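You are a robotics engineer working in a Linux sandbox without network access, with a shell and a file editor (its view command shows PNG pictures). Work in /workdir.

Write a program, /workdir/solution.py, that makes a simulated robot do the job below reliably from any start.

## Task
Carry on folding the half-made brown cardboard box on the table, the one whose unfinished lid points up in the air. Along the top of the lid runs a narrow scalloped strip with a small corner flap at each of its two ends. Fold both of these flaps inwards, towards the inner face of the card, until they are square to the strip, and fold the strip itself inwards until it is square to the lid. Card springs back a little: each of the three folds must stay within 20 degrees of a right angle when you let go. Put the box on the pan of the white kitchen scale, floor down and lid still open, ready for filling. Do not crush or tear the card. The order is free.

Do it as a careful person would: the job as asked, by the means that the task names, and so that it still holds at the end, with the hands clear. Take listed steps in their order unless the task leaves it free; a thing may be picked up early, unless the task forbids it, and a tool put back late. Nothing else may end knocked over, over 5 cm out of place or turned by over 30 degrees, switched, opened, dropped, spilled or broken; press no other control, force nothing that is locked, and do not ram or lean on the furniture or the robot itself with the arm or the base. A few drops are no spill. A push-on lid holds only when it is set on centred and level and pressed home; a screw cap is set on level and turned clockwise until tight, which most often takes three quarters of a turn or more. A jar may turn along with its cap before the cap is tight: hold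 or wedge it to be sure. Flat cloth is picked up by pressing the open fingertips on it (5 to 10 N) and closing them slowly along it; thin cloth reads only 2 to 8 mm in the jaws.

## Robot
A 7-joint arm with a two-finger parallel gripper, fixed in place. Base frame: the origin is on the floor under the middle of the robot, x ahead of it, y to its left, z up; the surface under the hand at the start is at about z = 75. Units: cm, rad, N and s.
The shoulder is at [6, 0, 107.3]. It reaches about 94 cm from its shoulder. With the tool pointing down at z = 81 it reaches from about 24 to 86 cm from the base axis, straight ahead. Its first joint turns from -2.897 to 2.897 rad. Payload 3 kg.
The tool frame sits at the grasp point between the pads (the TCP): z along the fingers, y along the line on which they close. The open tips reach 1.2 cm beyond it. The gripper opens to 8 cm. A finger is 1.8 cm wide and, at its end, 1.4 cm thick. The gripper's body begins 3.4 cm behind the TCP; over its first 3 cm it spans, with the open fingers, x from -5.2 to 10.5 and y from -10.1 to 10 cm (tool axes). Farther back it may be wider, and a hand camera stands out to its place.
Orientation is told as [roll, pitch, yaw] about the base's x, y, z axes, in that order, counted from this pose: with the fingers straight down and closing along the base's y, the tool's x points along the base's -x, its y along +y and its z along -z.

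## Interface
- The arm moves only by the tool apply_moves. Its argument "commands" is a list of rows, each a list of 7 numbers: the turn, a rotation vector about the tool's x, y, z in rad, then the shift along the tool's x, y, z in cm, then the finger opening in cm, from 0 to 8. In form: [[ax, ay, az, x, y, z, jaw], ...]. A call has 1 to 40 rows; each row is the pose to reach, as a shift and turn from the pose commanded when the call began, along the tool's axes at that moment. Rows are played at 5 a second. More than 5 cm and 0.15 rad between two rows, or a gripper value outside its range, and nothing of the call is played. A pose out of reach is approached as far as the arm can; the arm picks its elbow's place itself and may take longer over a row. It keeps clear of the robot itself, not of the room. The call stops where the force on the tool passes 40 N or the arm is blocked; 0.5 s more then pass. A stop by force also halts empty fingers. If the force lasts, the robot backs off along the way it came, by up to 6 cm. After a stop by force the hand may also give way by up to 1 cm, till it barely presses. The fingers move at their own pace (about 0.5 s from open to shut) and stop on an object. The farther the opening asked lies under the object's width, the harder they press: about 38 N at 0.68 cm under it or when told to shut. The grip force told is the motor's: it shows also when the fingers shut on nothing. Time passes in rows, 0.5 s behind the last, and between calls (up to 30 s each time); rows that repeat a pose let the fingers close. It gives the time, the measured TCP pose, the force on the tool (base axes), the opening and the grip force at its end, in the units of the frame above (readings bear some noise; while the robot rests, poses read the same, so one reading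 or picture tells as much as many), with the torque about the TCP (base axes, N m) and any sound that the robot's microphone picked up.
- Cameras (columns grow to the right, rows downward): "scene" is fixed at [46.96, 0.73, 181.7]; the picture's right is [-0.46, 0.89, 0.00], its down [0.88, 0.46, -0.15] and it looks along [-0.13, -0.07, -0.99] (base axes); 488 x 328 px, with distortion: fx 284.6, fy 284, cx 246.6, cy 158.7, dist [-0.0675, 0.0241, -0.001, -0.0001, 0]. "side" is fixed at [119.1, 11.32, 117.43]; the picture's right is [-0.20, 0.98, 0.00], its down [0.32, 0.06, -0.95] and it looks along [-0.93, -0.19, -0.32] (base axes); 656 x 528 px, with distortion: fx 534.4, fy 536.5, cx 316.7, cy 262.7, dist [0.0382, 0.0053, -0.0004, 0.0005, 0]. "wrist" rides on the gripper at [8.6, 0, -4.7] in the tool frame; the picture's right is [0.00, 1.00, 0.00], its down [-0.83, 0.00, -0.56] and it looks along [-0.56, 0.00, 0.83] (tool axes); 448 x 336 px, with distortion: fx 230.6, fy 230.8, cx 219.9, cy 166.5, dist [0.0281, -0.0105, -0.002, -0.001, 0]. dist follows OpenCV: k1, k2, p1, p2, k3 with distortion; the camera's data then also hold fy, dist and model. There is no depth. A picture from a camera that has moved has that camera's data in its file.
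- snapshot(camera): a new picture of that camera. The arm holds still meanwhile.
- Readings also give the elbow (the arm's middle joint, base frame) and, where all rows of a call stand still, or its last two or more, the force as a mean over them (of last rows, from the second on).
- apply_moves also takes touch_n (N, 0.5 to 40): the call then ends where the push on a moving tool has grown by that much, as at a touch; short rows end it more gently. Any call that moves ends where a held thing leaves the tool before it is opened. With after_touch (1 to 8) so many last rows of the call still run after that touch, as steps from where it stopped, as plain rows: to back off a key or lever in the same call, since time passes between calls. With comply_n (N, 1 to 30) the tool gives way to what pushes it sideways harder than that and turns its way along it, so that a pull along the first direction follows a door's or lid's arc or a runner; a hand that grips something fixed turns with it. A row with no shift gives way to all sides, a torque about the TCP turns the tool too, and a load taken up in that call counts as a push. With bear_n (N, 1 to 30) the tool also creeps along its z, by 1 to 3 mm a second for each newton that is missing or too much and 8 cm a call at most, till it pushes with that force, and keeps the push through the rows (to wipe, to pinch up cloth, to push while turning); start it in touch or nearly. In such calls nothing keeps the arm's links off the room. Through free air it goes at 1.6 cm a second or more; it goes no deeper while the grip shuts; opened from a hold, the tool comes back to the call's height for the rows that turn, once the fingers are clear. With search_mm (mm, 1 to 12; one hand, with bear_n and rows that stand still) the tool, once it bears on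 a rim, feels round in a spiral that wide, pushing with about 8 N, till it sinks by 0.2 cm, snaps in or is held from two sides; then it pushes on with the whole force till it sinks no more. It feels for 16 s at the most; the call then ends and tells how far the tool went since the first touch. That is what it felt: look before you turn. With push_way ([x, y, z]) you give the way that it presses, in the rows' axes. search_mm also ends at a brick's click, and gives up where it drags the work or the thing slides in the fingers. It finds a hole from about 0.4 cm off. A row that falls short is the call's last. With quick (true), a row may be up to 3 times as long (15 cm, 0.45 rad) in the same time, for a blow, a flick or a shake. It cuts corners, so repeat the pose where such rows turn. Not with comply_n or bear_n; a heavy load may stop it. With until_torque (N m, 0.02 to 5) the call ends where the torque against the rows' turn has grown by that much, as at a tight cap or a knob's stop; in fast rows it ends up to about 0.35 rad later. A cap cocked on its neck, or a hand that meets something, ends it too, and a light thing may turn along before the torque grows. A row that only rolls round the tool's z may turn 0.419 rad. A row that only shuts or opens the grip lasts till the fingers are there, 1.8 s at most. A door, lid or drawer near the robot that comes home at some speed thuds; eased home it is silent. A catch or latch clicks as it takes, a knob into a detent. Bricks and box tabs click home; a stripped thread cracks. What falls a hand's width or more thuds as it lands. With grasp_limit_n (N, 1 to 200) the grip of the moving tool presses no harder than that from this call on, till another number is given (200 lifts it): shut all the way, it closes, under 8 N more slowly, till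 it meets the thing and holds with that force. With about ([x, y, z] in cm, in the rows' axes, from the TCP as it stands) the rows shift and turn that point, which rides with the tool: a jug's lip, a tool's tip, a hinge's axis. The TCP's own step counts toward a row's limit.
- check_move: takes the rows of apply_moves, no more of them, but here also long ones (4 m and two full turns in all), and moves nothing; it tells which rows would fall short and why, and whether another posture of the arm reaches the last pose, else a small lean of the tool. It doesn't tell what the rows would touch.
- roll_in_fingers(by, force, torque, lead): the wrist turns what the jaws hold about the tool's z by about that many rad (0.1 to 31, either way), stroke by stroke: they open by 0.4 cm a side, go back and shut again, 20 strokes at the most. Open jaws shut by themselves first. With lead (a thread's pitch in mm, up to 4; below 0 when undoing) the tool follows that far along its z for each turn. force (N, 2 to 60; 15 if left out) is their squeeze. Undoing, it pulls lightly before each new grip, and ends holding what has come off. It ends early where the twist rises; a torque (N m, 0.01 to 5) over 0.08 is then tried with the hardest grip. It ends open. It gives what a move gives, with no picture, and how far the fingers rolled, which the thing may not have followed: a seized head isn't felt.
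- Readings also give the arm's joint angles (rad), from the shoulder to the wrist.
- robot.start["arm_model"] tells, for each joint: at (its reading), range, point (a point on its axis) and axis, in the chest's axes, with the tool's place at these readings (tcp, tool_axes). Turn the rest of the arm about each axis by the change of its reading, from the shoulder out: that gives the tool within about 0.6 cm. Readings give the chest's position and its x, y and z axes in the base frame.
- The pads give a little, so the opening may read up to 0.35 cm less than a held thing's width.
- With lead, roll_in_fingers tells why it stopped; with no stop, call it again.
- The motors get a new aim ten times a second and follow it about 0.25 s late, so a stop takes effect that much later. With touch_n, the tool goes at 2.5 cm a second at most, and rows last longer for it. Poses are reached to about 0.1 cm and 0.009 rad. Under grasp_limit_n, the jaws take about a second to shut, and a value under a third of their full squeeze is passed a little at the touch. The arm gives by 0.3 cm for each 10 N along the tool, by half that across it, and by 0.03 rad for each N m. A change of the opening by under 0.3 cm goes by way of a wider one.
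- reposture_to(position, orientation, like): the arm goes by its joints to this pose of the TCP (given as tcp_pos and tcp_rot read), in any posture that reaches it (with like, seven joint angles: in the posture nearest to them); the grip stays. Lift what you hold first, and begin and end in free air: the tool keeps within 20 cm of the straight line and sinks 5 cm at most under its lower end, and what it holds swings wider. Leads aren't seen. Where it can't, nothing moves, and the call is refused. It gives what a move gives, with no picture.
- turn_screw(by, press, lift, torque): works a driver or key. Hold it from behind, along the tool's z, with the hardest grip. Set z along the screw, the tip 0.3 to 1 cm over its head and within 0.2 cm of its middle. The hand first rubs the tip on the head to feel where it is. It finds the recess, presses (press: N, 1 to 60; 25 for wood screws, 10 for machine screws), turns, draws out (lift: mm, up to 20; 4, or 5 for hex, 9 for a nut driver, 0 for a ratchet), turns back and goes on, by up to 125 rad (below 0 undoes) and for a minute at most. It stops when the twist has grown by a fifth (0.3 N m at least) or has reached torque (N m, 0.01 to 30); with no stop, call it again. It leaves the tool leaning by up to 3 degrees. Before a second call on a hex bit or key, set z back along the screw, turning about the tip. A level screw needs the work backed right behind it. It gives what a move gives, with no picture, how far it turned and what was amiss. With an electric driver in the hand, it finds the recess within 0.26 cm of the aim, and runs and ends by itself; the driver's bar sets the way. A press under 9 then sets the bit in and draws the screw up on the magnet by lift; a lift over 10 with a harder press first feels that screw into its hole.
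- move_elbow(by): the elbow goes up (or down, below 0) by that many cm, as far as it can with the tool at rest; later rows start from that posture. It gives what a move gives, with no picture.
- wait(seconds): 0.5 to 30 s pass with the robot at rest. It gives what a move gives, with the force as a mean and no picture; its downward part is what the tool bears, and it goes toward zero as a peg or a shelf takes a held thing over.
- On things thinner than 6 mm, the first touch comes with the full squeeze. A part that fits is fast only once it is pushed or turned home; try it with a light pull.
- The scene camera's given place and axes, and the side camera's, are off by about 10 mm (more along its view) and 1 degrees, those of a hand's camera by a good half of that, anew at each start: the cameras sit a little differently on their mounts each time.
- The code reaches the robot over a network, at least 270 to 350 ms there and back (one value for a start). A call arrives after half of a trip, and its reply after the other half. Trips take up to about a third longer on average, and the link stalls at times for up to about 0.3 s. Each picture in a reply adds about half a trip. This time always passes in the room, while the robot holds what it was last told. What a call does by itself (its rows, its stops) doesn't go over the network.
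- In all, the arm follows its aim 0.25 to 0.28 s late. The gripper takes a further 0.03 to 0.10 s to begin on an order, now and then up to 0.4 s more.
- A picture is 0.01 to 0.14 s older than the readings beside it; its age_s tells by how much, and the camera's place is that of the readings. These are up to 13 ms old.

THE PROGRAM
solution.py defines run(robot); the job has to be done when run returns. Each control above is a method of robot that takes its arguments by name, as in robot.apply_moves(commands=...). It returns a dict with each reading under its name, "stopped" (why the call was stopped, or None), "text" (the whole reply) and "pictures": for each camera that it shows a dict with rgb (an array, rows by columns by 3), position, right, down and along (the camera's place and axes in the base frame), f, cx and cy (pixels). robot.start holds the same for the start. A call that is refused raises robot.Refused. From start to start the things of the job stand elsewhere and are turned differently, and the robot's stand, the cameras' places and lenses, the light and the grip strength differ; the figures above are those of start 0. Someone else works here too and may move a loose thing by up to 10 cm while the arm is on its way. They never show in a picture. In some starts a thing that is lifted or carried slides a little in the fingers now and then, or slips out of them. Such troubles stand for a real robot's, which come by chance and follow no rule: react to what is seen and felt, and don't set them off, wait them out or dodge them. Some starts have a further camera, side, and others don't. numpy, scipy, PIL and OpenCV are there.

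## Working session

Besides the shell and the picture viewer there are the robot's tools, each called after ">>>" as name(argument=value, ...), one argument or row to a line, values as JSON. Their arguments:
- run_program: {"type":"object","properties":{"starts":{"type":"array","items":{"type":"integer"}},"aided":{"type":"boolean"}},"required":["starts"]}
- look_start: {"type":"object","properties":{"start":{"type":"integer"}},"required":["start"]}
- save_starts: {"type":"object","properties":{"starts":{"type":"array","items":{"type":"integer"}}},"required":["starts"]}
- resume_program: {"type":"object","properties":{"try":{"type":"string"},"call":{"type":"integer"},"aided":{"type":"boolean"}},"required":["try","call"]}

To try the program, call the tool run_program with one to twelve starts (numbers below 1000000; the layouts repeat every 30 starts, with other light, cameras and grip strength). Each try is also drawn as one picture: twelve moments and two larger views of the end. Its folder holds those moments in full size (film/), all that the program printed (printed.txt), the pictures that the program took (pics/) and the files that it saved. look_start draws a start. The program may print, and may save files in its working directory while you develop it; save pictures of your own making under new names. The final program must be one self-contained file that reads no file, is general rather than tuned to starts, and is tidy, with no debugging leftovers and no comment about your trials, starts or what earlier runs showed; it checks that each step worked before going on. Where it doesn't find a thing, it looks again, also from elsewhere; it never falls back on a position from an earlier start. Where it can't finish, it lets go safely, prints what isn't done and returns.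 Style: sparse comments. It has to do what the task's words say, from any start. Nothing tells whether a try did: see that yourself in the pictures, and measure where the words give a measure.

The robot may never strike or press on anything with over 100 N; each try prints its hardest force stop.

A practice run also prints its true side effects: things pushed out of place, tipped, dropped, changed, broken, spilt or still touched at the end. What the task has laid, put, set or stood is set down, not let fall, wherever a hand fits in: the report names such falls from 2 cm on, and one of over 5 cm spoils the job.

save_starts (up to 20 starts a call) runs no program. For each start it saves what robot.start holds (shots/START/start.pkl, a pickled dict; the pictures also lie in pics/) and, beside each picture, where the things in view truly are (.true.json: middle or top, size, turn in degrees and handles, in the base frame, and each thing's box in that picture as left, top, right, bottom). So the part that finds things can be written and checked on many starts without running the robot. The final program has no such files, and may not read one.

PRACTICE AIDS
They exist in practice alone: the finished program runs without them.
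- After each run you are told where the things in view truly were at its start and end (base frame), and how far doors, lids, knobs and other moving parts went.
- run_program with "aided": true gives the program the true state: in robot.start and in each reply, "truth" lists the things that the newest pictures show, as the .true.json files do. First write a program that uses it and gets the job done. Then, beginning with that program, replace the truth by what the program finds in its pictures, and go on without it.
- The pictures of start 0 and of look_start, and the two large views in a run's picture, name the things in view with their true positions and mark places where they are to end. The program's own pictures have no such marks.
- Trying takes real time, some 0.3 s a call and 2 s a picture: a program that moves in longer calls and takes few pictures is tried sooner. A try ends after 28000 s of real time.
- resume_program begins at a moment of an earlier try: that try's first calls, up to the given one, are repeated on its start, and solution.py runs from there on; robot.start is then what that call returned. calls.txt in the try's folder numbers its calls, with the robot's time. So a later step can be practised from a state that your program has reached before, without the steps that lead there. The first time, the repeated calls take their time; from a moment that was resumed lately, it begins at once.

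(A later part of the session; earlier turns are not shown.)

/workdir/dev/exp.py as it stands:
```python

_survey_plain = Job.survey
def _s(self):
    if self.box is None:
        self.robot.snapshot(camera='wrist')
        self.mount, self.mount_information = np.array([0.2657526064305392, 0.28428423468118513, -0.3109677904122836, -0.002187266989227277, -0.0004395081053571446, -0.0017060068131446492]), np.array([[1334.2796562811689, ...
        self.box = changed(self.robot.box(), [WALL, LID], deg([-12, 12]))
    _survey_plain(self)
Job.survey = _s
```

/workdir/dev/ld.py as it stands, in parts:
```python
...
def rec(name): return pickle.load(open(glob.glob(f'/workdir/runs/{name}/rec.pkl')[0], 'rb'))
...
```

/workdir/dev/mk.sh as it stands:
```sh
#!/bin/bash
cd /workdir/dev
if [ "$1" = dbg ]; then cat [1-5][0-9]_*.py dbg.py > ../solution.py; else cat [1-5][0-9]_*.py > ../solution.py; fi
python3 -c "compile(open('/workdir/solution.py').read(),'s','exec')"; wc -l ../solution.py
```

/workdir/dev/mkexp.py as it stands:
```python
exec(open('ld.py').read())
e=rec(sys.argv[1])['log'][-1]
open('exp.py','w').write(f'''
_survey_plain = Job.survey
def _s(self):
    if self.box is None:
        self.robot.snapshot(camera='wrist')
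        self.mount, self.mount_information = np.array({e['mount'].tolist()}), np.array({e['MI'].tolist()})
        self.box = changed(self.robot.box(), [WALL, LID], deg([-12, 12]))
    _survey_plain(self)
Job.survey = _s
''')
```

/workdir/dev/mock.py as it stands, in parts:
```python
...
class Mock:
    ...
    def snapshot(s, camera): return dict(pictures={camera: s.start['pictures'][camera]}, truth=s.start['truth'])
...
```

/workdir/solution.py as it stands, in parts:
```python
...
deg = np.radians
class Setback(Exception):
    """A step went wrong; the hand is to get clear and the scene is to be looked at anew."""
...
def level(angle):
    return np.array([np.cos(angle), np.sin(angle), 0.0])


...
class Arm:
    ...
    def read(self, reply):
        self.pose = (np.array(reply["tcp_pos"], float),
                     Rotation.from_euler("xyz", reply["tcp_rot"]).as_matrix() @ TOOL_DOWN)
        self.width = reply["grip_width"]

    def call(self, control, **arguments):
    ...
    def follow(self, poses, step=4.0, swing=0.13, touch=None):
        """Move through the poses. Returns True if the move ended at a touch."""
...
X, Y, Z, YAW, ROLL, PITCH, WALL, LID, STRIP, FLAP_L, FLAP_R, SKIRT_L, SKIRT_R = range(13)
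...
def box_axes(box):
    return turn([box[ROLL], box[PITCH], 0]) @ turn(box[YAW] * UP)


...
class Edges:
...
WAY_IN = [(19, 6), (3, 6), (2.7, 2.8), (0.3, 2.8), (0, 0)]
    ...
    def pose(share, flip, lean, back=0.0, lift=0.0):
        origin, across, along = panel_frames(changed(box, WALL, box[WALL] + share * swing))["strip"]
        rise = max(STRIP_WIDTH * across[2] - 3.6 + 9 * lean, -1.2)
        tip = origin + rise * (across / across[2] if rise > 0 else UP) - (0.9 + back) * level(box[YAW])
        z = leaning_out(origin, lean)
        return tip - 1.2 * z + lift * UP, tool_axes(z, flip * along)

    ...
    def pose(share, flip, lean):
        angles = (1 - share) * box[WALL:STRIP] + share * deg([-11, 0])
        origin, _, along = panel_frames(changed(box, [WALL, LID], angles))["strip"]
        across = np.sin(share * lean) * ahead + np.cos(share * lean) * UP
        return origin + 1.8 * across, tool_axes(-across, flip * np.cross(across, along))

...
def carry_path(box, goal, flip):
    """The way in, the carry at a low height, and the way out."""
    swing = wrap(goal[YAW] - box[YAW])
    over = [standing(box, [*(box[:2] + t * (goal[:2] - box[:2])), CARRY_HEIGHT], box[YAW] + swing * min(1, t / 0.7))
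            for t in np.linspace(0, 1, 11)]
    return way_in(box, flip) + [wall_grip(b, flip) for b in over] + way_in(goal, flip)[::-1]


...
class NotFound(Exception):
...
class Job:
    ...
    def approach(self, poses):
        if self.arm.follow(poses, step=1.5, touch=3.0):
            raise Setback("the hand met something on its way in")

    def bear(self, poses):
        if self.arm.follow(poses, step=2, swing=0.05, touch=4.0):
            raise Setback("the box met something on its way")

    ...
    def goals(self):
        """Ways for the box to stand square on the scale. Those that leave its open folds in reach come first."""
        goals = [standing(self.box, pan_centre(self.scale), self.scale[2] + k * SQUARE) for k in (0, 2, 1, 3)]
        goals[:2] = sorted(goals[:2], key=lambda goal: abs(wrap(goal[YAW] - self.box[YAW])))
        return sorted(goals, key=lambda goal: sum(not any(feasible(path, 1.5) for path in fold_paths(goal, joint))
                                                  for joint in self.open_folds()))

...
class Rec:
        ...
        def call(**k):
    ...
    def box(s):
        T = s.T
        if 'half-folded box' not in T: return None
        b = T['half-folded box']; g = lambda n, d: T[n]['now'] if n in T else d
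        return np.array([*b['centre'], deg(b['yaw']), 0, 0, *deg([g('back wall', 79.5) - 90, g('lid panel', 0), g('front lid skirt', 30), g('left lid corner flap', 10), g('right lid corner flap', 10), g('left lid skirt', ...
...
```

```bash
cd /workdir/dev; python3 - <<'E'
exec(open('ld.py').read())
R=rec('047_start28')
e=[e for e in R['log'] if e['n']==105][0]
open('exp2.py','w').write(f'''
def run(robot):
    r = Rec(robot); j = Job(r); r.job = j; arm = j.arm; arm.jaw = 0.0
    j.box = np.array({e['est'].tolist()}); j.scale = np.array({e['est_scale'].tolist()})
    goal = j.goals()[0]
    flip = np.sign(arm.pose[1][:,1] @ level(j.box[YAW]))
    path = carry_path(j.box, goal, flip); carry = path[len(WAY_IN):-len(WAY_IN)]
    def show(tag):
        o = r.o; print(tag, np.degrees(r.box()[6:9]).round(1), r.T['half-folded box'].get('tilt'), 'elbow', o['elbow'], 'q', o.get('joint angles') or o.get('joint_angles'), 'F', o['wrist_force'])
    print(list(r.start))
    arm.follow(carry[:1], step=0.5); show('lift')
    for k, p in enumerate(carry[1:]):
        j.bear([p]); show(k)
        if k in (2,5,9): r.snapshot(camera='side')
''')
E
./mk.sh dbg; cat exp2.py >> ../solution.py
```

```text
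1177 ../solution.py
```

>>> resume_program(
  try="047_start28",
  call=107,
  aided=true,
)

```text
start 28: the program ran to its end; ended at 268 s after 16 calls; force stops 0; side effects: half box front is still touched; picture: runs/048_start28/film.png
truly, at the start (base frame, cm): right lid corner flap middle [43.9, 15.9, 95.9], turned to 10.0 degrees (shut 90.0, open 0.0); left lid corner flap middle [56.7, -0.4, 95.9], turned to 10.0 degrees (shut 90.0, open 0.0); front lid skirt middle [50.0, 7.5, 96.0], turned to 30.0 degrees (shut 90.0, open 0.0); half-folded box middle [56.9, 12.9, 75.0], turned 38.0 degrees; kitchen scale pan top [36.9, 51.1, 76.8], turned -45.0 degrees; lid right locking tongue middle [43.1, 15.6, 92.2], turned to -0.0 degrees (shut 11.0, open 0.0); right lid skirt middle [43.9, 16.1, 87.5], turned to -0.0 degrees (shut 90.0, open 0.0); kitchen scale tare button middle [33.4, 39.8, 76.9], slid to -0.0 (shut 0.0, open 0.2)
truly, at the end (base frame, cm): right lid corner flap middle [14.3, 39.5, 78.0], turned to 90.2 degrees (shut 90.0, open 0.0); left lid corner flap middle [26.1, 28.1, 77.9], turned to 90.0 degrees (shut 90.0, open 0.0); front lid skirt middle [18.8, 32.4, 77.1], turned to 73.5 degrees (shut 90.0, open 0.0); half-folded box middle [36.8, 51.1, 78.4], turned 46.0 degrees; kitchen scale pan top [36.9, 51.1, 76.8], turned -45.0 degrees; front wall middle [40.9, 55.4, 81.9], turned to 89.9 degrees (shut 90.0, open 0.0); front left locking tongue middle [44.6, 48.4, 82.9], turned to 25.0 degrees (shut 25.0, open 0.0); front right corner flap middle [33.3, 58.7, 82.0], turned to 90.0 degrees (shut 90.0, open 0.0); front left corner flap middle [44.6, 47.8, 81.9], turned to 90.0 degrees (shut 90.0, open 0.0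); right wall middle [31.0, 56.6, 81.8], turned to 90.0 degrees (shut 90.0, open 0.0); left wall middle [42.6, 45.5, 81.7], turned to 90.0 degrees (shut 90.0, open 0.0); kitchen scale middle [35.6, 49.8, 75.9], turned -45.0 degrees; back left locking tongue middle [40.1, 43.0, 82.8], turned to -0.0 degrees (shut 25.0, open 0.0); back wall middle [30.2, 44.3, 77.7], turned to -12.6 degrees (shut 90.0, open 0.0); back right corner flap middle [24.4, 49.3, 80.4], turned to 93.0 degrees (shut 90.0, open 0.0); back left corner flap middle [35.5, 38.6, 80.3], turned to 93.0 degrees (shut 90.0, open 0.0)
truly, parts that move: right lid corner flap turns from 90 (shut) to 0 (open) degrees: 10 at the start, 10 to 90.7 on the way, 90.2 at the end; left lid corner flap turns from 90 (shut) to 0 (open) degrees: 10 at the start, 9.7 to 90.3 on the way, 90 at the end; front lid skirt turns from 90 (shut) to 0 (open) degrees: 30 at the start, 27.2 to 90.8 on the way, 73.5 at the end; lid right locking tongue turns from 11 (shut) to 0 (open) degrees: -0 at the start, -0 to -0 on the way, 0 at the end; right lid skirt turns from 90 (shut) to 0 (open) degrees: -0 at the start, -0 to -0 on the way, 0 at the end; kitchen scale tare button slides from 0 (shut) to 2 (open) mm: -0 at the start, -0 to -0 on the way, -0 at the end; lid panel turns from 90 (shut) to 0 (open) degrees: -0 at the start, -0 to 22.2 on the way, 15.2 at the end; lid left locking tongue turns from 11 (shut) to 0 (open) degrees: -0 at the start, -0 to -0 on the way, 0 at the end
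['stopped', 'text', 't', 'tcp_pos', 'tcp_rot', 'wrist_force', 'mean force', 'wrist_torque', 'grip_width', 'finger_force', 'joint angles', 'elbow', 'chest position', 'chest axes', 'truth', 'pictures']
lift [-10.5   0.   83.2] 1 elbow [25.76, 7.41, 132.24] q [0.393, 0.447, -0.098, 2.108, 0.075, 0.588, 1.134] F [0.4, -0.1, -0.7]
0 [-10.5   0.   83. ] 1 elbow [24.72, 8.31, 132.67] q [0.452, 0.429, -0.082, 2.136, 0.063, 0.574, 1.201] F [0.0, -0.1, 0.4]
1 [-10.5   0.   73.8] 0 elbow [24.09, 9.29, 132.91] q [0.517, 0.421, -0.068, 2.145, 0.044, 0.579, 1.271] F [-0.2, 1.0, 0.9]
2 [-103.7    0.    72.1] 1 elbow [23.28, 10.69, 132.75] q [0.571, 0.422, -0.047, 2.147, 0.042, 0.579, 1.335] F [-0.5, -0.1, 0.2]
3 [-103.8    0.    72.3] 1 elbow [22.32, 11.64, 132.73] q [0.635, 0.422, -0.033, 2.143, 0.021, 0.569, 1.405] F [-0.1, -0.4, -0.2]
4 [-104.2    0.    72.5] 1 elbow [22.18, 13.29, 132.39] q [0.689, 0.438, -0.014, 2.115, 0.016, 0.588, 1.464] F [-0.2, 0.6, -0.6]
5 [-104.5    0.    72.7] 1 elbow [21.53, 14.35, 131.76] q [0.749, 0.461, 0.002, 2.077, 0.003, 0.606, 1.531] F [-0.5, 0.1, 1.1]
6 [-104.5    0.    73. ] 0 elbow [21.05, 16.15, 131.42] q [0.812, 0.487, 0.01, 2.032, -0.021, 0.62, 1.595] F [-0.1, 0.2, -0.4]
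7 [-104.5    0.    73.1] 1 elbow [20.68, 17.67, 130.85] q [0.862, 0.522, 0.026, 1.97, -0.019, 0.648, 1.658] F [0.4, -0.5, -0.2]
8 [-105.1    0.    73.3] 0 elbow [20.38, 19.37, 129.26] q [0.92, 0.571, 0.031, 1.883, -0.026, 0.691, 1.733] F [-0.1, -0.2, -0.7]
9 [-102.7    0.    73.5] 0 elbow [20.06, 20.67, 128.17] q [0.972, 0.62, 0.038, 1.796, -0.033, 0.73, 1.794] F [-0.5, -0.2, -0.7]
```

```bash
cd /workdir/runs/048_start28; ls pics film; python3 - <<'E'
import cv2,glob,numpy as np
fs=sorted(glob.glob('pics/*side.png'))
print(fs)
E
```

```text
film:
00_0s.png
01_24s.png
02_36s.png
03_61s.png
04_78s.png
05_107s.png
06_120s.png
07_149s.png
08_175s.png
09_212s.png
10_236s.png
11_268s.png

pics:
135_scene.json
135_scene.png
141_side.json
141_side.png
146_side.json
146_side.png
152_side.json
152_side.png
['pics/141_side.png', 'pics/146_side.png', 'pics/152_side.png']
```

View /workdir/runs/048_start28/film.png

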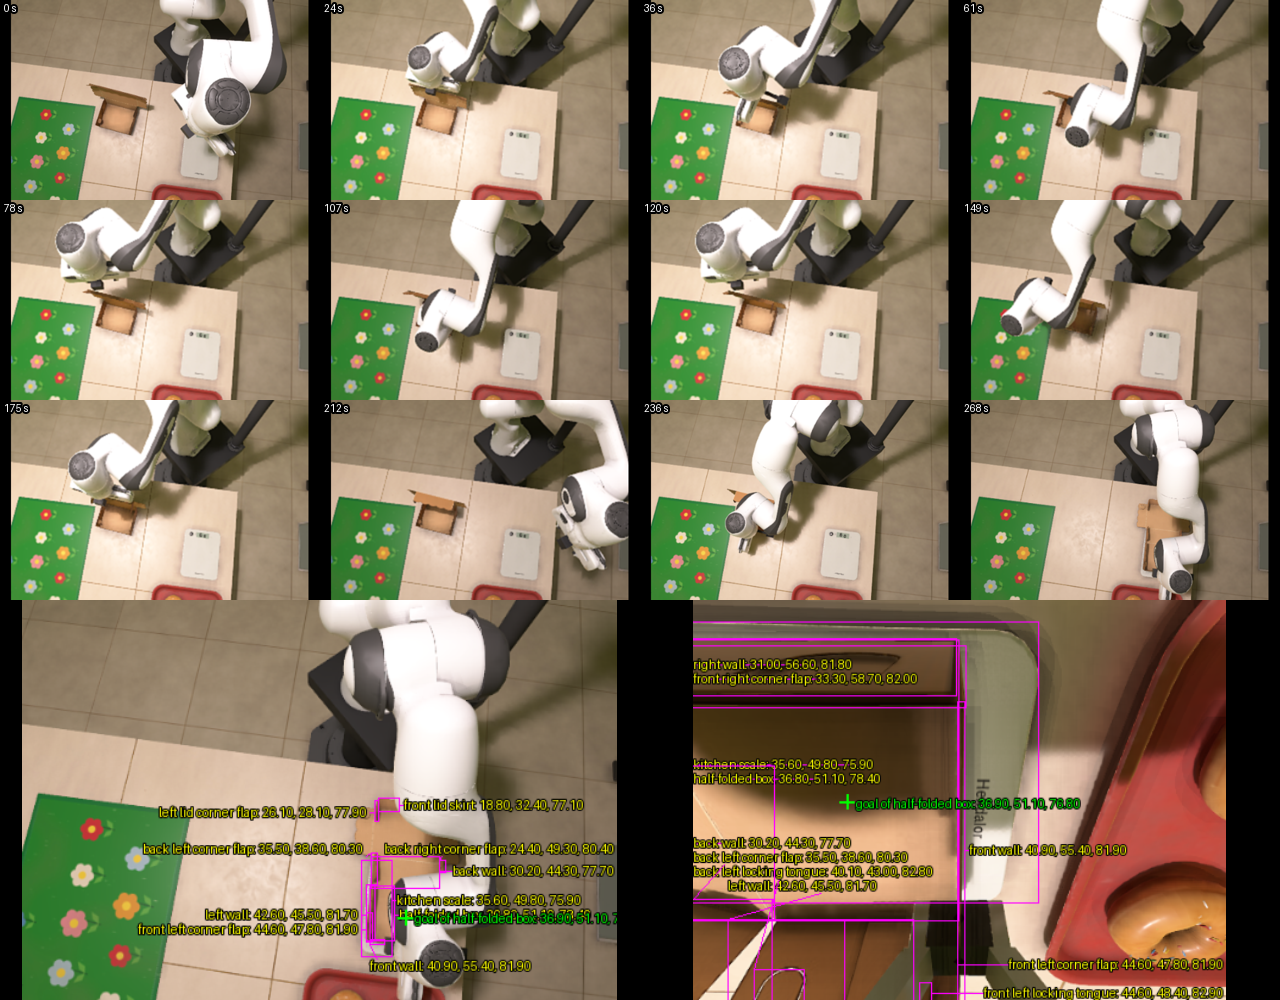

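```bash
cd /workdir/dev; python3 - <<'E'
s=open('exp2.py').read()
i=s.index('    def show')
s=s[:i]+'''    def show(tag):
        r.snapshot(camera='side'); r.snapshot(camera='wrist')
        o = r.o; print(tag, np.degrees(r.box()[6:9]).round(1), [r.T.get(k,{}).get('n') for k in ('back wall','lid panel')], r.T['half-folded box'].get('tilt'), r.T['half-folded box'].get('foot_top_z'), r.T['front lid skirt']['centre'], o['t'], o['grip_width'])
    show('pinched')
    arm.follow(carry[:1], step=0.5); show('lift')
    for k, p in enumerate(carry[1:3]):
        j.bear([p]); show(k)
'''
open('exp2.py','w').write(s)
E
./mk.sh dbg; cat exp2.py >> ../solution.py
```

```text
1177 ../solution.py
```

>>> resume_program(
  try="047_start28",
  call=107,
  aided=true,
)

```text
start 28: the program ran to its end; ended at 250 s after 13 calls; force stops 0; side effects: half box front is still touched; picture: runs/049_start28/film.png
truly, at the start (base frame, cm): right lid corner flap middle [43.9, 15.9, 95.9], turned to 10.0 degrees (shut 90.0, open 0.0); left lid corner flap middle [56.7, -0.4, 95.9], turned to 10.0 degrees (shut 90.0, open 0.0); front lid skirt middle [50.0, 7.5, 96.0], turned to 30.0 degrees (shut 90.0, open 0.0); half-folded box middle [56.9, 12.9, 75.0], turned 38.0 degrees; kitchen scale pan top [36.9, 51.1, 76.8], turned -45.0 degrees; lid right locking tongue middle [43.1, 15.6, 92.2], turned to -0.0 degrees (shut 11.0, open 0.0); right lid skirt middle [43.9, 16.1, 87.5], turned to -0.0 degrees (shut 90.0, open 0.0); kitchen scale tare button middle [33.4, 39.8, 76.9], slid to -0.0 (shut 0.0, open 0.2)
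truly, at the end (base frame, cm): left lid corner flap middle [54.5, 11.2, 95.7], turned to 90.1 degrees (shut 90.0, open 0.0); front lid skirt middle [48.9, 17.2, 97.9], turned to 82.5 degrees (shut 90.0, open 0.0); half-folded box middle [52.9, 20.7, 78.6], turned 41.0 degrees; kitchen scale pan top [36.9, 51.1, 76.8], turned -45.0 degrees; front wall middle [57.4, 24.6, 82.0], turned to 89.8 degrees (shut 90.0, open 0.0); front left locking tongue middle [60.4, 17.4, 83.1], turned to 25.0 degrees (shut 25.0, open 0.0); front left corner flap middle [60.4, 16.8, 82.1], turned to 90.0 degrees (shut 90.0, open 0.0); front right corner flap middle [50.1, 28.6, 82.1], turned to 90.0 degrees (shut 90.0, open 0.0); left wall middle [58.2, 14.6, 81.9], turned to 90.0 degrees (shut 90.0, open 0.0); right wall middle [47.6, 26.7, 81.8], turned to 90.0 degrees (shut 90.0, open 0.0); back left locking tongue middle [55.5, 12.3, 82.9], turned to -0.0 degrees (shut 25.0, open 0.0); back left corner flap middle [54.8, 12.1, 82.4], turned to 93.0 degrees (shut 90.0, open 0.0); back wall middle [47.8, 16.2, 81.9], turned to 77.1 degrees (shut 90.0, open 0.0); lid panel middle [47.2, 15.7, 91.5], turned to 13.7 degrees (shut 90.0, open 0.0); left lid skirt middle [54.2, 7.8, 91.0], turned to 0.0 degrees (shut 90.0, open 0.0); lid left locking tongue middle [54.3, 7.7, 95.8], turned to -0.0 degrees (shut 11.0, open 0.0)
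truly, parts that move: right lid corner flap turns from 90 (shut) to 0 (open) degrees: 10 at the start, 10 to 10 on the way, 10 at the end; left lid corner flap turns from 90 (shut) to 0 (open) degrees: 10 at the start, 10 to 90.2 on the way, 90.1 at the end; front lid skirt turns from 90 (shut) to 0 (open) degrees: 30 at the start, 30 to 83.5 on the way, 82.5 at the end; lid right locking tongue turns from 11 (shut) to 0 (open) degrees: -0 at the start, -0 to -0 on the way, -0 at the end; right lid skirt turns from 90 (shut) to 0 (open) degrees: -0 at the start, -0 to -0 on the way, 0 at the end; kitchen scale tare button slides from 0 (shut) to 2 (open) mm: -0 at the start, -0 to -0 on the way, -0 at the end; front wall turns from 90 (shut) to 0 (open) degrees: 89.8 at the start, 89.8 to 89.8 on the way, 89.8 at the end; front left locking tongue turns from 25 (shut) to 0 (open) degrees: 25 at the start, 25 to 25 on the way, 25 at the end
pinched [-13.   14.4  83.3] [2, 2] 0 [75.0, 75.1] [52.9, 9.8, 94.4] 236.1 0.05
lift [-12.9  14.   83. ] [5, 5] 0 [78.4, 78.6] [52.8, 9.6, 97.8] 241.4 0.05
0 [-12.9  13.8  82.8] [8, 8] 1 [78.3, 78.6] [50.7, 13.3, 97.8] 245.1 0.05
1 [-12.9  13.7  82.5] [11, 11] 0 [78.5, 78.6] [48.9, 17.2, 97.9] 248.7 0.05
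```

```bash
cd /workdir/runs; python3 - <<'E'
import cv2,glob,numpy as np
fs=sorted(glob.glob('049_start28/pics/*side.png'))[:4:3]+sorted(glob.glob('048_start28/pics/*side.png'))[:1]
ims=[cv2.imread(f) for f in fs]
print(fs, ims[0].shape)
cv2.imwrite('/tmp/a.png',np.hstack(ims))
E
```

```text
['049_start28/pics/138_side.png', '049_start28/pics/147_side.png', '048_start28/pics/141_side.png'] (528, 656, 3)
```

View /tmp/a.png

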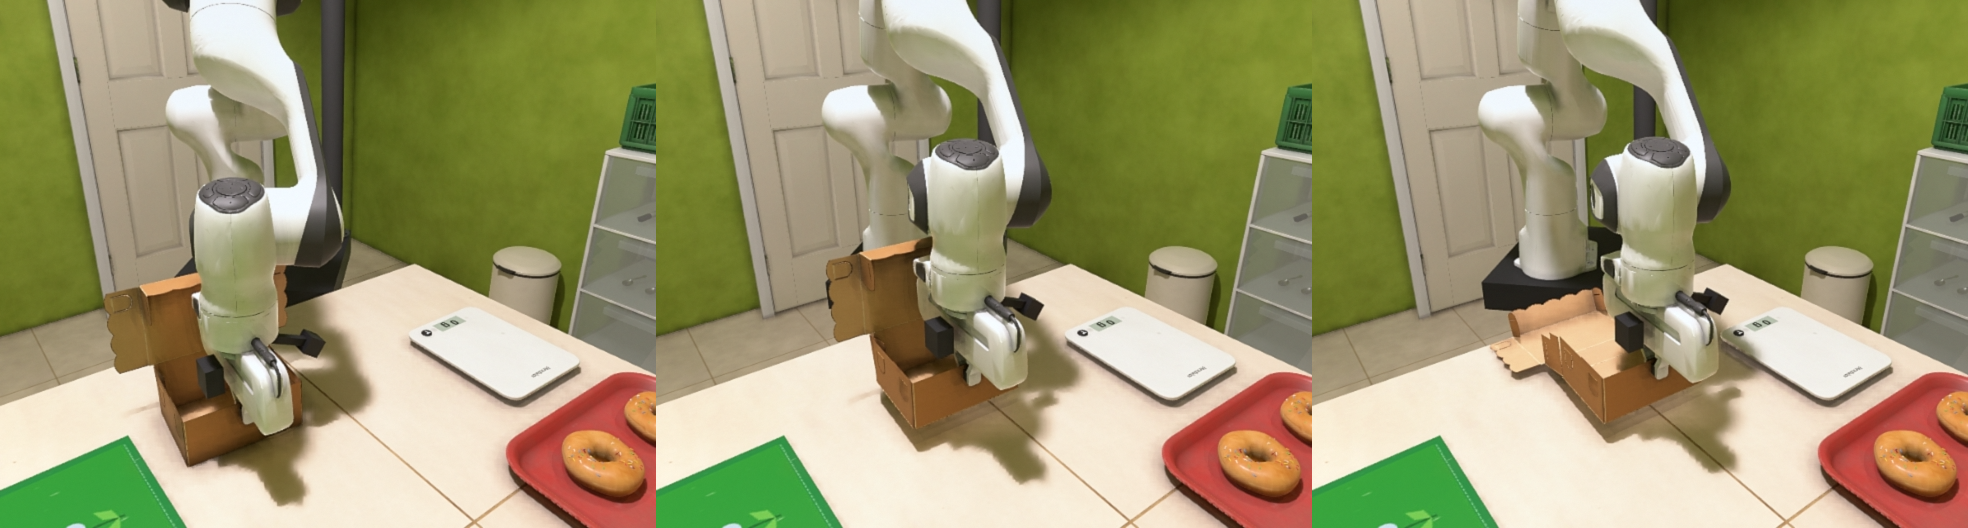

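```bash
cd /workdir/dev; python3 - <<'E'
s=open('exp2.py').read()
i=s.index('    def show')
s=s[:i]+'''    def show(tag):
        o = r.o; b = r.box(); rel = box_axes(b).T @ (arm.pose[0] - b[:3]); st = box_axes(b).T @ (r.T['front lid skirt']['centre'] - b[:3])
        print(tag, np.degrees(b[6:9]).round(1), r.T['half-folded box'].get('tilt'), r.T['half-folded box'].get('foot_top_z'), rel.round(1), st.round(1), o['t'], o['grip_width'], o['finger_force'], o['text'][-60:] if 'sound' in o['text'] or 'hear' in o['text'] else '')
    r.snapshot(camera='side')
    arm.follow(carry[:1], step=0.5); show('lift')
    for k, p in enumerate(carry[1:]):
        j.bear([p]); show(k)
'''
open('exp2.py','w').write(s)
E
./mk.sh dbg; cat exp2.py >> ../solution.py
```

```text
1177 ../solution.py
```

>>> resume_program(
  try="047_start28",
  call=107,
  aided=true,
)

```text
start 28: the program ran to its end; ended at 267 s after 14 calls; force stops 0; side effects: half box front is still touched; picture: runs/050_start28/film.png
truly, at the start (base frame, cm): right lid corner flap middle [43.9, 15.9, 95.9], turned to 10.0 degrees (shut 90.0, open 0.0); left lid corner flap middle [56.7, -0.4, 95.9], turned to 10.0 degrees (shut 90.0, open 0.0); front lid skirt middle [50.0, 7.5, 96.0], turned to 30.0 degrees (shut 90.0, open 0.0); half-folded box middle [56.9, 12.9, 75.0], turned 38.0 degrees; kitchen scale pan top [36.9, 51.1, 76.8], turned -45.0 degrees; lid right locking tongue middle [43.1, 15.6, 92.2], turned to -0.0 degrees (shut 11.0, open 0.0); right lid skirt middle [43.9, 16.1, 87.5], turned to -0.0 degrees (shut 90.0, open 0.0); kitchen scale tare button middle [33.4, 39.8, 76.9], slid to -0.0 (shut 0.0, open 0.2)
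truly, at the end (base frame, cm): left lid corner flap middle [39.1, 41.7, 95.7], turned to 90.0 degrees (shut 90.0, open 0.0); front lid skirt middle [32.9, 47.1, 97.8], turned to 81.5 degrees (shut 90.0, open 0.0); half-folded box middle [36.8, 51.1, 78.4], turned 46.0 degrees; kitchen scale pan top [36.9, 51.1, 76.8], turned -45.0 degrees; front wall middle [40.9, 55.4, 81.9], turned to 89.8 degrees (shut 90.0, open 0.0); front left locking tongue middle [44.5, 48.4, 83.0], turned to 25.0 degrees (shut 25.0, open 0.0); front left corner flap middle [44.5, 47.9, 82.0], turned to 89.9 degrees (shut 90.0, open 0.0); front right corner flap middle [33.2, 58.7, 82.0], turned to 89.9 degrees (shut 90.0, open 0.0); left wall middle [42.5, 45.5, 81.7], turned to 90.0 degrees (shut 90.0, open 0.0); right wall middle [30.9, 56.6, 81.7], turned to 90.0 degrees (shut 90.0, open 0.0); kitchen scale middle [35.6, 49.8, 75.9], turned -45.0 degrees; back left locking tongue middle [40.1, 43.0, 82.8], turned to -0.0 degrees (shut 25.0, open 0.0); back left corner flap middle [39.4, 42.7, 82.2], turned to 93.0 degrees (shut 90.0, open 0.0); back wall middle [32.1, 46.1, 81.8], turned to 77.2 degrees (shut 90.0, open 0.0); lid panel middle [31.5, 45.5, 91.3], turned to 13.1 degrees (shut 90.0, open 0.0); left lid skirt middle [39.1, 38.3, 90.9], turned to 0.0 degrees (shut 90.0, open 0.0)
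truly, parts that move: right lid corner flap turns from 90 (shut) to 0 (open) degrees: 10 at the start, 10 to 10 on the way, 10 at the end; left lid corner flap turns from 90 (shut) to 0 (open) degrees: 10 at the start, 10 to 90.2 on the way, 90 at the end; front lid skirt turns from 90 (shut) to 0 (open) degrees: 30 at the start, 30 to 83.5 on the way, 81.5 at the end; lid right locking tongue turns from 11 (shut) to 0 (open) degrees: -0 at the start, -0 to -0 on the way, -0 at the end; right lid skirt turns from 90 (shut) to 0 (open) degrees: -0 at the start, -0 to -0 on the way, 0 at the end; kitchen scale tare button slides from 0 (shut) to 2 (open) mm: -0 at the start, -0 to -0 on the way, -0 at the end; front wall turns from 90 (shut) to 0 (open) degrees: 89.8 at the start, 89.8 to 89.8 on the way, 89.8 at the end; front left locking tongue turns from 25 (shut) to 0 (open) degrees: 25 at the start, 25 to 25 on the way, 25 at the end
lift [-13.   14.1  83.2] 1 [78.3, 78.6] [ 6.  -0.   5.8] [-5.3 -0.1 19.3] 240.9 0.05 21.0 
0 [-12.9  14.   83. ] 1 [78.4, 78.7] [ 6.  -0.   5.8] [-5.3  0.  19.3] 243.5 0.05 20.3 
1 [-12.9  13.9  82.8] 0 [78.4, 78.7] [ 6.  -0.1  5.7] [-5.2 -0.2 19.3] 246.2 0.05 20.3 
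2 [-12.9  13.8  82.6] 0 [78.4, 78.6] [6.  0.1 5.7] [-5.4  0.  19.3] 248.8 0.05 21.0 
3 [-12.9  13.7  82.4] 1 [78.5, 78.8] [ 5.9 -0.1  5.8] [-5.4 -0.1 19.4] 251.4 0.05 20.6 
4 [-12.9  13.6  82.3] 1 [78.3, 78.6] [6.  0.  5.8] [-5.5  0.  19.3] 254.0 0.05 21.0 
5 [-12.9  13.5  82.1] 0 [78.5, 78.7] [ 6.  -0.1  5.7] [-5.4 -0.  19.3] 256.6 0.05 20.7 
6 [-12.9  13.4  81.9] 0 [78.5, 78.7] [ 5.9 -0.   5.7] [-5.4 -0.1 19.3] 259.2 0.05 20.1 
7 [-12.9  13.3  81.8] 1 [78.4, 78.7] [6.  0.  5.7] [-5.6 -0.1 19.3] 261.8 0.05 20.7 
8 [-12.8  13.2  81.7] 0 [78.4, 78.6] [5.9 0.  5.8] [-5.5 -0.  19.3] 264.4 0.05 20.9 
9 [-12.8  13.1  81.5] 0 [78.4, 78.6] [5.9 0.1 5.7] [-5.6  0.  19.3] 267.0 0.05 20.4
```

```bash
cd /workdir/dev; sed -i "s/^    r.snapshot(camera='side')$//; s/enumerate(carry\[1:\])/enumerate(carry[1:4])/; s/o\['text'\]\[-60:\] if .* else ''/o['text'][:400] if tag==1 else ''/" exp2.py; ./mk.sh dbg; cat exp2.py >> ../solution.py; head -12 ../runs/048_start28/calls.txt | tail -3; tail -17 ../runs/048_start28/calls.txt | tr '\n' ';'
```

```text
1177 ../solution.py
10 20.2 s snapshot
11 24.4 s apply_moves
12 30.3 s apply_moves
107 236.1 s apply_moves;108 236.4 s snapshot;109 237.9 s wait;110 240.4 s apply_moves;111 243.0 s apply_moves;112 245.6 s apply_moves;113 248.2 s apply_moves;114 248.5 s snapshot;115 251.2 s apply_moves;116 253.9 s apply_moves;117 256.5 s apply_moves;118 256.9 s snapshot;119 259.6 s apply_moves;120 262.2 s apply_moves;121 264.8 s apply_moves;122 267.4 s apply_moves;123 267.7 s snapshot;
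```

>>> resume_program(
  try="047_start28",
  call=107,
  aided=true,
)

```text
start 28: the program ran to its end; ended at 248 s after 6 calls; force stops 0; side effects: half box front is still touched; picture: runs/051_start28/film.png
truly, at the start (base frame, cm): right lid corner flap middle [43.9, 15.9, 95.9], turned to 10.0 degrees (shut 90.0, open 0.0); left lid corner flap middle [56.7, -0.4, 95.9], turned to 10.0 degrees (shut 90.0, open 0.0); front lid skirt middle [50.0, 7.5, 96.0], turned to 30.0 degrees (shut 90.0, open 0.0); half-folded box middle [56.9, 12.9, 75.0], turned 38.0 degrees; kitchen scale pan top [36.9, 51.1, 76.8], turned -45.0 degrees; lid right locking tongue middle [43.1, 15.6, 92.2], turned to -0.0 degrees (shut 11.0, open 0.0); right lid skirt middle [43.9, 16.1, 87.5], turned to -0.0 degrees (shut 90.0, open 0.0); kitchen scale tare button middle [33.4, 39.8, 76.9], slid to -0.0 (shut 0.0, open 0.2)
truly, at the end (base frame, cm): left lid corner flap middle [52.7, 14.9, 95.6], turned to 90.1 degrees (shut 90.0, open 0.0); front lid skirt middle [47.0, 20.8, 97.8], turned to 82.6 degrees (shut 90.0, open 0.0); half-folded box middle [50.8, 24.5, 78.5], turned 42.0 degrees; kitchen scale pan top [36.9, 51.1, 76.8], turned -45.0 degrees; front wall middle [55.3, 28.5, 81.9], turned to 89.8 degrees (shut 90.0, open 0.0); front left locking tongue middle [58.4, 21.2, 82.9], turned to 25.0 degrees (shut 25.0, open 0.0); front right locking tongue middle [48.4, 32.3, 83.0], turned to 25.0 degrees (shut 25.0, open 0.0); front left corner flap middle [58.4, 20.7, 81.9], turned to 90.0 degrees (shut 90.0, open 0.0); front right corner flap middle [47.9, 32.3, 82.0], turned to 90.0 degrees (shut 90.0, open 0.0); left wall middle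 [56.2, 18.5, 81.7], turned to 90.0 degrees (shut 90.0, open 0.0); right wall middle [45.5, 30.4, 81.8], turned to 90.0 degrees (shut 90.0, open 0.0); back left locking tongue middle [53.6, 16.1, 82.8], turned to -0.0 degrees (shut 25.0, open 0.0); back left corner flap middle [52.9, 15.9, 82.2], turned to 93.0 degrees (shut 90.0, open 0.0); back wall middle [45.8, 19.9, 81.8], turned to 77.1 degrees (shut 90.0, open 0.0); lid panel middle [45.3, 19.3, 91.4], turned to 13.7 degrees (shut 90.0, open 0.0); left lid skirt middle [52.4, 11.5, 90.8], turned to 0.0 degrees (shut 90.0, open 0.0)
truly, parts that move: right lid corner flap turns from 90 (shut) to 0 (open) degrees: 10 at the start, 10 to 10 on the way, 10 at the end; left lid corner flap turns from 90 (shut) to 0 (open) degrees: 10 at the start, 10 to 90.2 on the way, 90.1 at the end; front lid skirt turns from 90 (shut) to 0 (open) degrees: 30 at the start, 30 to 83.5 on the way, 82.6 at the end; lid right locking tongue turns from 11 (shut) to 0 (open) degrees: -0 at the start, -0 to -0 on the way, -0 at the end; right lid skirt turns from 90 (shut) to 0 (open) degrees: -0 at the start, -0 to -0 on the way, -0 at the end; kitchen scale tare button slides from 0 (shut) to 2 (open) mm: -0 at the start, -0 to -0 on the way, -0 at the end; front wall turns from 90 (shut) to 0 (open) degrees: 89.8 at the start, 89.8 to 89.8 on the way, 89.8 at the end; front left locking tongue turns from 25 (shut) to 0 (open) degrees: 25 at the start, 25 to 25 on the way, 25 at the end
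lift [-13.   14.1  83.2] 1 [78.3, 78.6] [ 6.  -0.   5.7] [-5.3 -0.1 19.2] 240.4 0.05 21.0 
0 [-13.   13.9  83. ] 1 [78.4, 78.7] [ 6.  -0.1  5.8] [-5.4 -0.  19.3] 243.0 0.05 20.4 
1 [-12.9  13.8  82.8] 0 [78.5, 78.7] [6.1 0.  5.7] [-5.3 -0.  19.3] 245.6 0.05 20.4 t: 245.6
tcp_pos: [57.35, 24.59, 84.33]
tcp_rot: [-0.002, -0.004, -0.852]
wrist_force: [-0.2, 0.9, 0.9]
wrist_torque: [0.05, 0.0, -0.02]
grip_width: 0.05
finger_force: 20.4
joint angles: [0.517, 0.419, -0.068, 2.149, 0.044, 0.576, 1.271]
elbow: [24.09, 9.29, 132.91]
joints allow a turn about the tool's z of: [1.396, -5.585]
chest position: [0.0, -0.0, 107.3]
chest axes: [[1.0, 0.0, 0.0], [0.0, 1.0
2 [-12.9  13.7  82.6] 0 [78.3, 78.6] [ 6.  -0.   5.7] [-5.3 -0.2 19.3] 248.2 0.05 21.1
```

```bash
cd /workdir/dev; python3 mkexp.py 047_start28; cat > exp3.py <<'E'

PRESSED = deg([-3, 15, 91])
def _bear(self, poses):
    r = self.robot; r.snapshot(camera='side')
    def show(tag):
        b = r.box(); rel = box_axes(b).T @ (self.arm.pose[0] - b[:3])
        print(tag, np.degrees(b[6:9]).round(1), r.T['half-folded box'].get('tilt'), rel.round(1), r.o['t'])
    show('lift')
    for k, p in enumerate(poses):
        if self.arm.follow([p], step=2, swing=0.05, touch=4.0): raise Setback('met')
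        show(k)
Job.bear = _bear
def _no(self): raise NotFound('test')
Job.raise_lid = _no
E
sed -i 's/deg(\[-12, 12\])/deg([-6, 3])/' exp.py; ./mk.sh dbg; cat exp.py exp3.py >> ../solution.py
```

```text
1177 ../solution.py
```

>>> resume_program(
  try="047_start28",
  call=72,
  aided=true,
)

```text
start 28: the program ran to its end; ended at 314 s after 69 calls; force stops 0; side effects: none; picture: runs/052_start28/film.png
truly, at the start (base frame, cm): right lid corner flap middle [43.9, 15.9, 95.9], turned to 10.0 degrees (shut 90.0, open 0.0); left lid corner flap middle [56.7, -0.4, 95.9], turned to 10.0 degrees (shut 90.0, open 0.0); front lid skirt middle [50.0, 7.5, 96.0], turned to 30.0 degrees (shut 90.0, open 0.0); half-folded box middle [56.9, 12.9, 75.0], turned 38.0 degrees; kitchen scale pan top [36.9, 51.1, 76.8], turned -45.0 degrees; lid right locking tongue middle [43.1, 15.6, 92.2], turned to -0.0 degrees (shut 11.0, open 0.0); right lid skirt middle [43.9, 16.1, 87.5], turned to -0.0 degrees (shut 90.0, open 0.0); kitchen scale tare button middle [33.4, 39.8, 76.9], slid to -0.0 (shut 0.0, open 0.2)
truly, at the end (base frame, cm): right lid corner flap middle [14.3, 39.6, 77.9], turned to 90.2 degrees (shut 90.0, open 0.0); left lid corner flap middle [26.0, 28.1, 77.9], turned to 90.0 degrees (shut 90.0, open 0.0); front lid skirt middle [18.8, 32.4, 77.0], turned to 75.0 degrees (shut 90.0, open 0.0); half-folded box middle [36.8, 51.0, 77.4], turned 46.0 degrees; kitchen scale pan top [36.9, 51.1, 76.8], turned -45.0 degrees; back right locking tongue middle [28.9, 54.3, 82.1], turned to -0.0 degrees (shut 25.0, open 0.0); back right corner flap middle [24.6, 49.4, 80.0], turned to 93.0 degrees (shut 90.0, open 0.0);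 back left corner flap middle [35.6, 38.7, 80.1], turned to 93.0 degrees (shut 90.0, open 0.0); back left locking tongue middle [40.4, 43.2, 82.1], turned to -0.0 degrees (shut 25.0, open 0.0); right wall middle [31.3, 56.8, 80.6], turned to 90.0 degrees (shut 90.0, open 0.0); back wall middle [30.3, 44.2, 77.4], turned to -13.8 degrees (shut 90.0, open 0.0); front right locking tongue middle [34.2, 59.0, 81.6], turned to 25.0 degrees (shut 25.0, open 0.0); lid panel middle [23.6, 37.4, 76.0], turned to 0.5 degrees (shut 90.0, open 0.0); right lid skirt middle [16.4, 45.1, 76.0], turned to -0.1 degrees (shut 90.0, open 0.0); kitchen scale tare button middle [33.4, 39.8, 76.9], slid to -0.0 (shut 0.0, open 0.2); front right corner flap middle [33.6, 58.9, 80.6], turned to 90.0 degrees (shut 90.0, open 0.0)
truly, parts that move: right lid corner flap turns from 90 (shut) to 0 (open) degrees: 10 at the start, 10 to 90.7 on the way, 90.2 at the end; left lid corner flap turns from 90 (shut) to 0 (open) degrees: 10 at the start, 9.7 to 90.3 on the way, 90 at the end; front lid skirt turns from 90 (shut) to 0 (open) degrees: 30 at the start, 27.2 to 89.6 on the way, 75 at the end; lid right locking tongue turns from 11 (shut) to 0 (open) degrees: -0 at the start, -0 to -0 on the way, 0 at the end; right lid skirt turns from 90 (shut) to 0 (open) degrees: -0 at the start, -0.1 to -0 on the way, -0.1 at the end; kitchen scale tare button slides from 0 (shut) to 2 (open) mm: -0 at the start, -0 to -0 on the way, -0 at the end; lid panel turns from 90 (shut) to 0 (open) degrees: -0 at the start, -0 to 25.5 on the way, 0.5 at the end; lid left locking tongue turns from 11 (shut) to 0 (open) degrees: -0 at the start, -0 to -0 on the way, 0 at the end
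S 8 -9 9 27 90 90 err 0.1 1 m 0.87
S 22 -12 19 84 91 90 err 0.1 1 m 0.85
  scale 28 0.0
lift [-11.8  17.3  83. ] 0 [6.  0.  5.8] 247.3
0 [-11.7  17.2  82.8] 0 [ 6.  -0.1  5.8] 250.3
1 [-31.9   2.2  74.5] 1 [ 6.  -0.   6.1] 252.9
2 [-107.8    2.2   73.9] 0 [6. 0. 6.] 255.5
3 [-108.1    2.2   74.1] 0 [ 6.  -0.   5.9] 258.1
4 [-107.6    2.2   74.2] 0 [ 6.  -0.1  6. ] 260.7
5 [-106.6    2.2   74.3] 1 [ 6.  -0.1  6.1] 263.3
6 [-108.     2.2   74.5] 0 [6.  0.  5.9] 265.9
7 [-106.8    2.2   74.6] 1 [ 6. -0.  6.] 268.5
8 [-103.8    2.2   74.7] 0 [ 5.9 -0.   6. ] 271.1
9 [-101.8    2.2   74.8] 0 [ 6.  -0.1  6. ] 273.6
  hover 50 True (0, [78.2, 78.4])
  down 52 82.83
S 67 -99 -5 77 90 89 err 0.1 2 m 0.74
Stopping, as test.
Not done: raising the lid, which has fallen back.
```

```bash
cd /workdir/dev; python3 - <<'E'
exec(open('ld.py').read())
R=rec('047_start28')
e=[e for e in R['log'] if e['n']==105][0]
open('exp2.py','w').write(f'''
def run(robot):
    r = Rec(robot); j = Job(r); r.job = j; arm = j.arm
    j.box = np.array({e['est'].tolist()}); j.scale = np.array({e['est_scale'].tolist()})
'''+'''    goal = j.goals()[0]
    flip = np.sign(arm.pose[1][:,1] @ level(j.box[YAW]))
    path = carry_path(j.box, goal, flip); carry = path[len(WAY_IN):-len(WAY_IN)]
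    def show(tag):
        o = r.o; b = r.box(); rel = box_axes(b).T @ (arm.pose[0] - b[:3])
        print(tag, np.degrees(b[6:9]).round(1), r.T['half-folded box'].get('tilt'), r.T['half-folded box'].get('foot_top_z'), rel.round(1), o['t'], o['grip_width'], o['finger_force'])
    if np.linalg.norm(arm.pose[0] - path[len(WAY_IN)-1][0]) > .5: j.approach(path[2:len(WAY_IN)])
    arm.jaw = 0.0
    arm.call(r.apply_moves, commands=[[0]*7], grasp_limit_n=GRIP)
    r.snapshot(camera='side'); show('pinch')
    arm.follow(carry[:1], step=0.5); show('lift')
    for k, p in enumerate(carry[1:]):
        j.bear([p]); show(k)
''')
E
./mk.sh dbg; cat exp2.py >> ../solution.py; echo "GRIP=5" >> ../solution.py
```

```text
1177 ../solution.py
```

>>> resume_program(
  try="047_start28",
  call=106,
  aided=true,
)

```text
start 28: the program crashed; ended at 245 s after 7 calls; force stops 0; side effects: none; picture: runs/053_start28/film.png
truly, at the start (base frame, cm): right lid corner flap middle [43.9, 15.9, 95.9], turned to 10.0 degrees (shut 90.0, open 0.0); left lid corner flap middle [56.7, -0.4, 95.9], turned to 10.0 degrees (shut 90.0, open 0.0); front lid skirt middle [50.0, 7.5, 96.0], turned to 30.0 degrees (shut 90.0, open 0.0); half-folded box middle [56.9, 12.9, 75.0], turned 38.0 degrees; kitchen scale pan top [36.9, 51.1, 76.8], turned -45.0 degrees; lid right locking tongue middle [43.1, 15.6, 92.2], turned to -0.0 degrees (shut 11.0, open 0.0); right lid skirt middle [43.9, 16.1, 87.5], turned to -0.0 degrees (shut 90.0, open 0.0); kitchen scale tare button middle [33.4, 39.8, 76.9], slid to -0.0 (shut 0.0, open 0.2)
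truly, at the end (base frame, cm): right lid corner flap middle [44.2, 17.3, 92.3], turned to 90.3 degrees (shut 90.0, open 0.0); left lid corner flap middle [54.6, 4.6, 92.3], turned to 90.2 degrees (shut 90.0, open 0.0); front lid skirt middle [48.8, 10.5, 94.3], turned to 84.2 degrees (shut 90.0, open 0.0); half-folded box middle [55.6, 16.1, 75.0], turned 39.0 degrees; kitchen scale pan top [36.9, 51.1, 76.8], turned -45.0 degrees; front wall middle [60.3, 19.9, 78.5], turned to 90.0 degrees (shut 90.0, open 0.0); front right locking tongue middle [53.6, 24.1, 79.6], turned to 25.0 degrees (shut 25.0, open 0.0); front right corner flap middle [53.1, 24.1, 78.5], turned to 90.0 degrees (shut 90.0, open 0.0); front left locking tongue middle [63.1, 12.6, 79.6], turned to 25.0 degrees (shut 25.0, open 0.0); right wall middle [50.6, 22.3, 78.3], turned to 90.0 degrees (shut 90.0, open 0.0); front left corner flap middle [63.0, 12.0, 78.5], turned to 90.0 degrees (shut 90.0, open 0.0); left wall middle [60.7, 9.9, 78.3], turned to 90.0 degrees (shut 90.0, open 0.0); back right locking tongue middle [47.9, 20.1, 79.4], turned to 0.0 degrees (shut 25.0, open 0.0); back left locking tongue middle [58.0, 7.7, 79.4], turned to -0.0 degrees (shut 25.0, open 0.0); back wall middle [50.1, 11.6, 78.3], turned to 70.5 degrees (shut 90.0, open 0.0); back left corner flap middle [57.0, 7.2, 79.1], turned to 93.0 degrees (shut 90.0, open 0.0)
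truly, parts that move: right lid corner flap turns from 90 (shut) to 0 (open) degrees: 10 at the start, 10 to 90.5 on the way, 90.3 at the end; left lid corner flap turns from 90 (shut) to 0 (open) degrees: 10 at the start, 10 to 90.3 on the way, 90.2 at the end; front lid skirt turns from 90 (shut) to 0 (open) degrees: 30 at the start, 27.8 to 90.8 on the way, 84.2 at the end; lid right locking tongue turns from 11 (shut) to 0 (open) degrees: -0 at the start, -0 to -0 on the way, 0 at the end; right lid skirt turns from 90 (shut) to 0 (open) degrees: -0 at the start, -0 to -0 on the way, 0 at the end; kitchen scale tare button slides from 0 (shut) to 2 (open) mm: -0 at the start, -0 to -0 on the way, -0 at the end; lid panel turns from 90 (shut) to 0 (open) degrees: 10.2 at the start, 10.2 to 22.2 on the way, 15.2 at the end; lid left locking tongue turns from 11 (shut) to 0 (open) degrees: -0 at the start, -0 to -0 on the way, 0 at the end
pinch [-12.8   0.   83.7] 0 [75.0, 75.1] [ 6.1 -0.   5.7] 238.1 0.05 37.4
lift [-12.8   0.   83.5] 1 [78.3, 78.6] [ 5.9 -0.1  5.8] 241.0 0.05 37.2
0 [-19.5   0.   84.2] 0 [75.0, 75.1] [5.9 1.  9.3] 243.6 0.03 26.0
  # stopped 5 t 244.6 stopped in row 1: the held thing left the tool; the commanded pose is now the measured one w 0.03
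Traceback (most recent call last):
  File "solution.py", line 1194, in run
    j.bear([p]); show(k)
    ~~~~~~^^^^^
  File "solution.py", line 935, in bear
    if self.arm.follow(poses, step=2, swing=0.05, touch=4.0):
       ~~~~~~~~~~~~~~~^^^^^^^^^^^^^^^^^^^^^^^^^^^^^^^^^^^^^^
  File "solution.py", line 147, in follow
    if self.call(self.robot.apply_moves, commands=rows, **({"touch_n": touch} if touch else {}))["stopped"]:
       ~~~~~~~~~^^^^^^^^^^^^^^^^^^^^^^^^^^^^^^^^^^^^^^^^^^^^^^^^^^^^^^^^^^^^^^^^^^^^^^^^^^^^^^^^
  File "solution.py", line 127, in call
    raise Setback(f"a move was stopped ({reply['stopped']})")
<run_path>.Setback: a move was stopped (stopped in row 1: the held thing left the tool; the commanded pose is now the measured one)
```

```bash
cd /workdir/dev; ./mk.sh dbg; cat exp2.py >> ../solution.py; echo "GRIP=200" >> ../solution.py
```

```text
1177 ../solution.py
```

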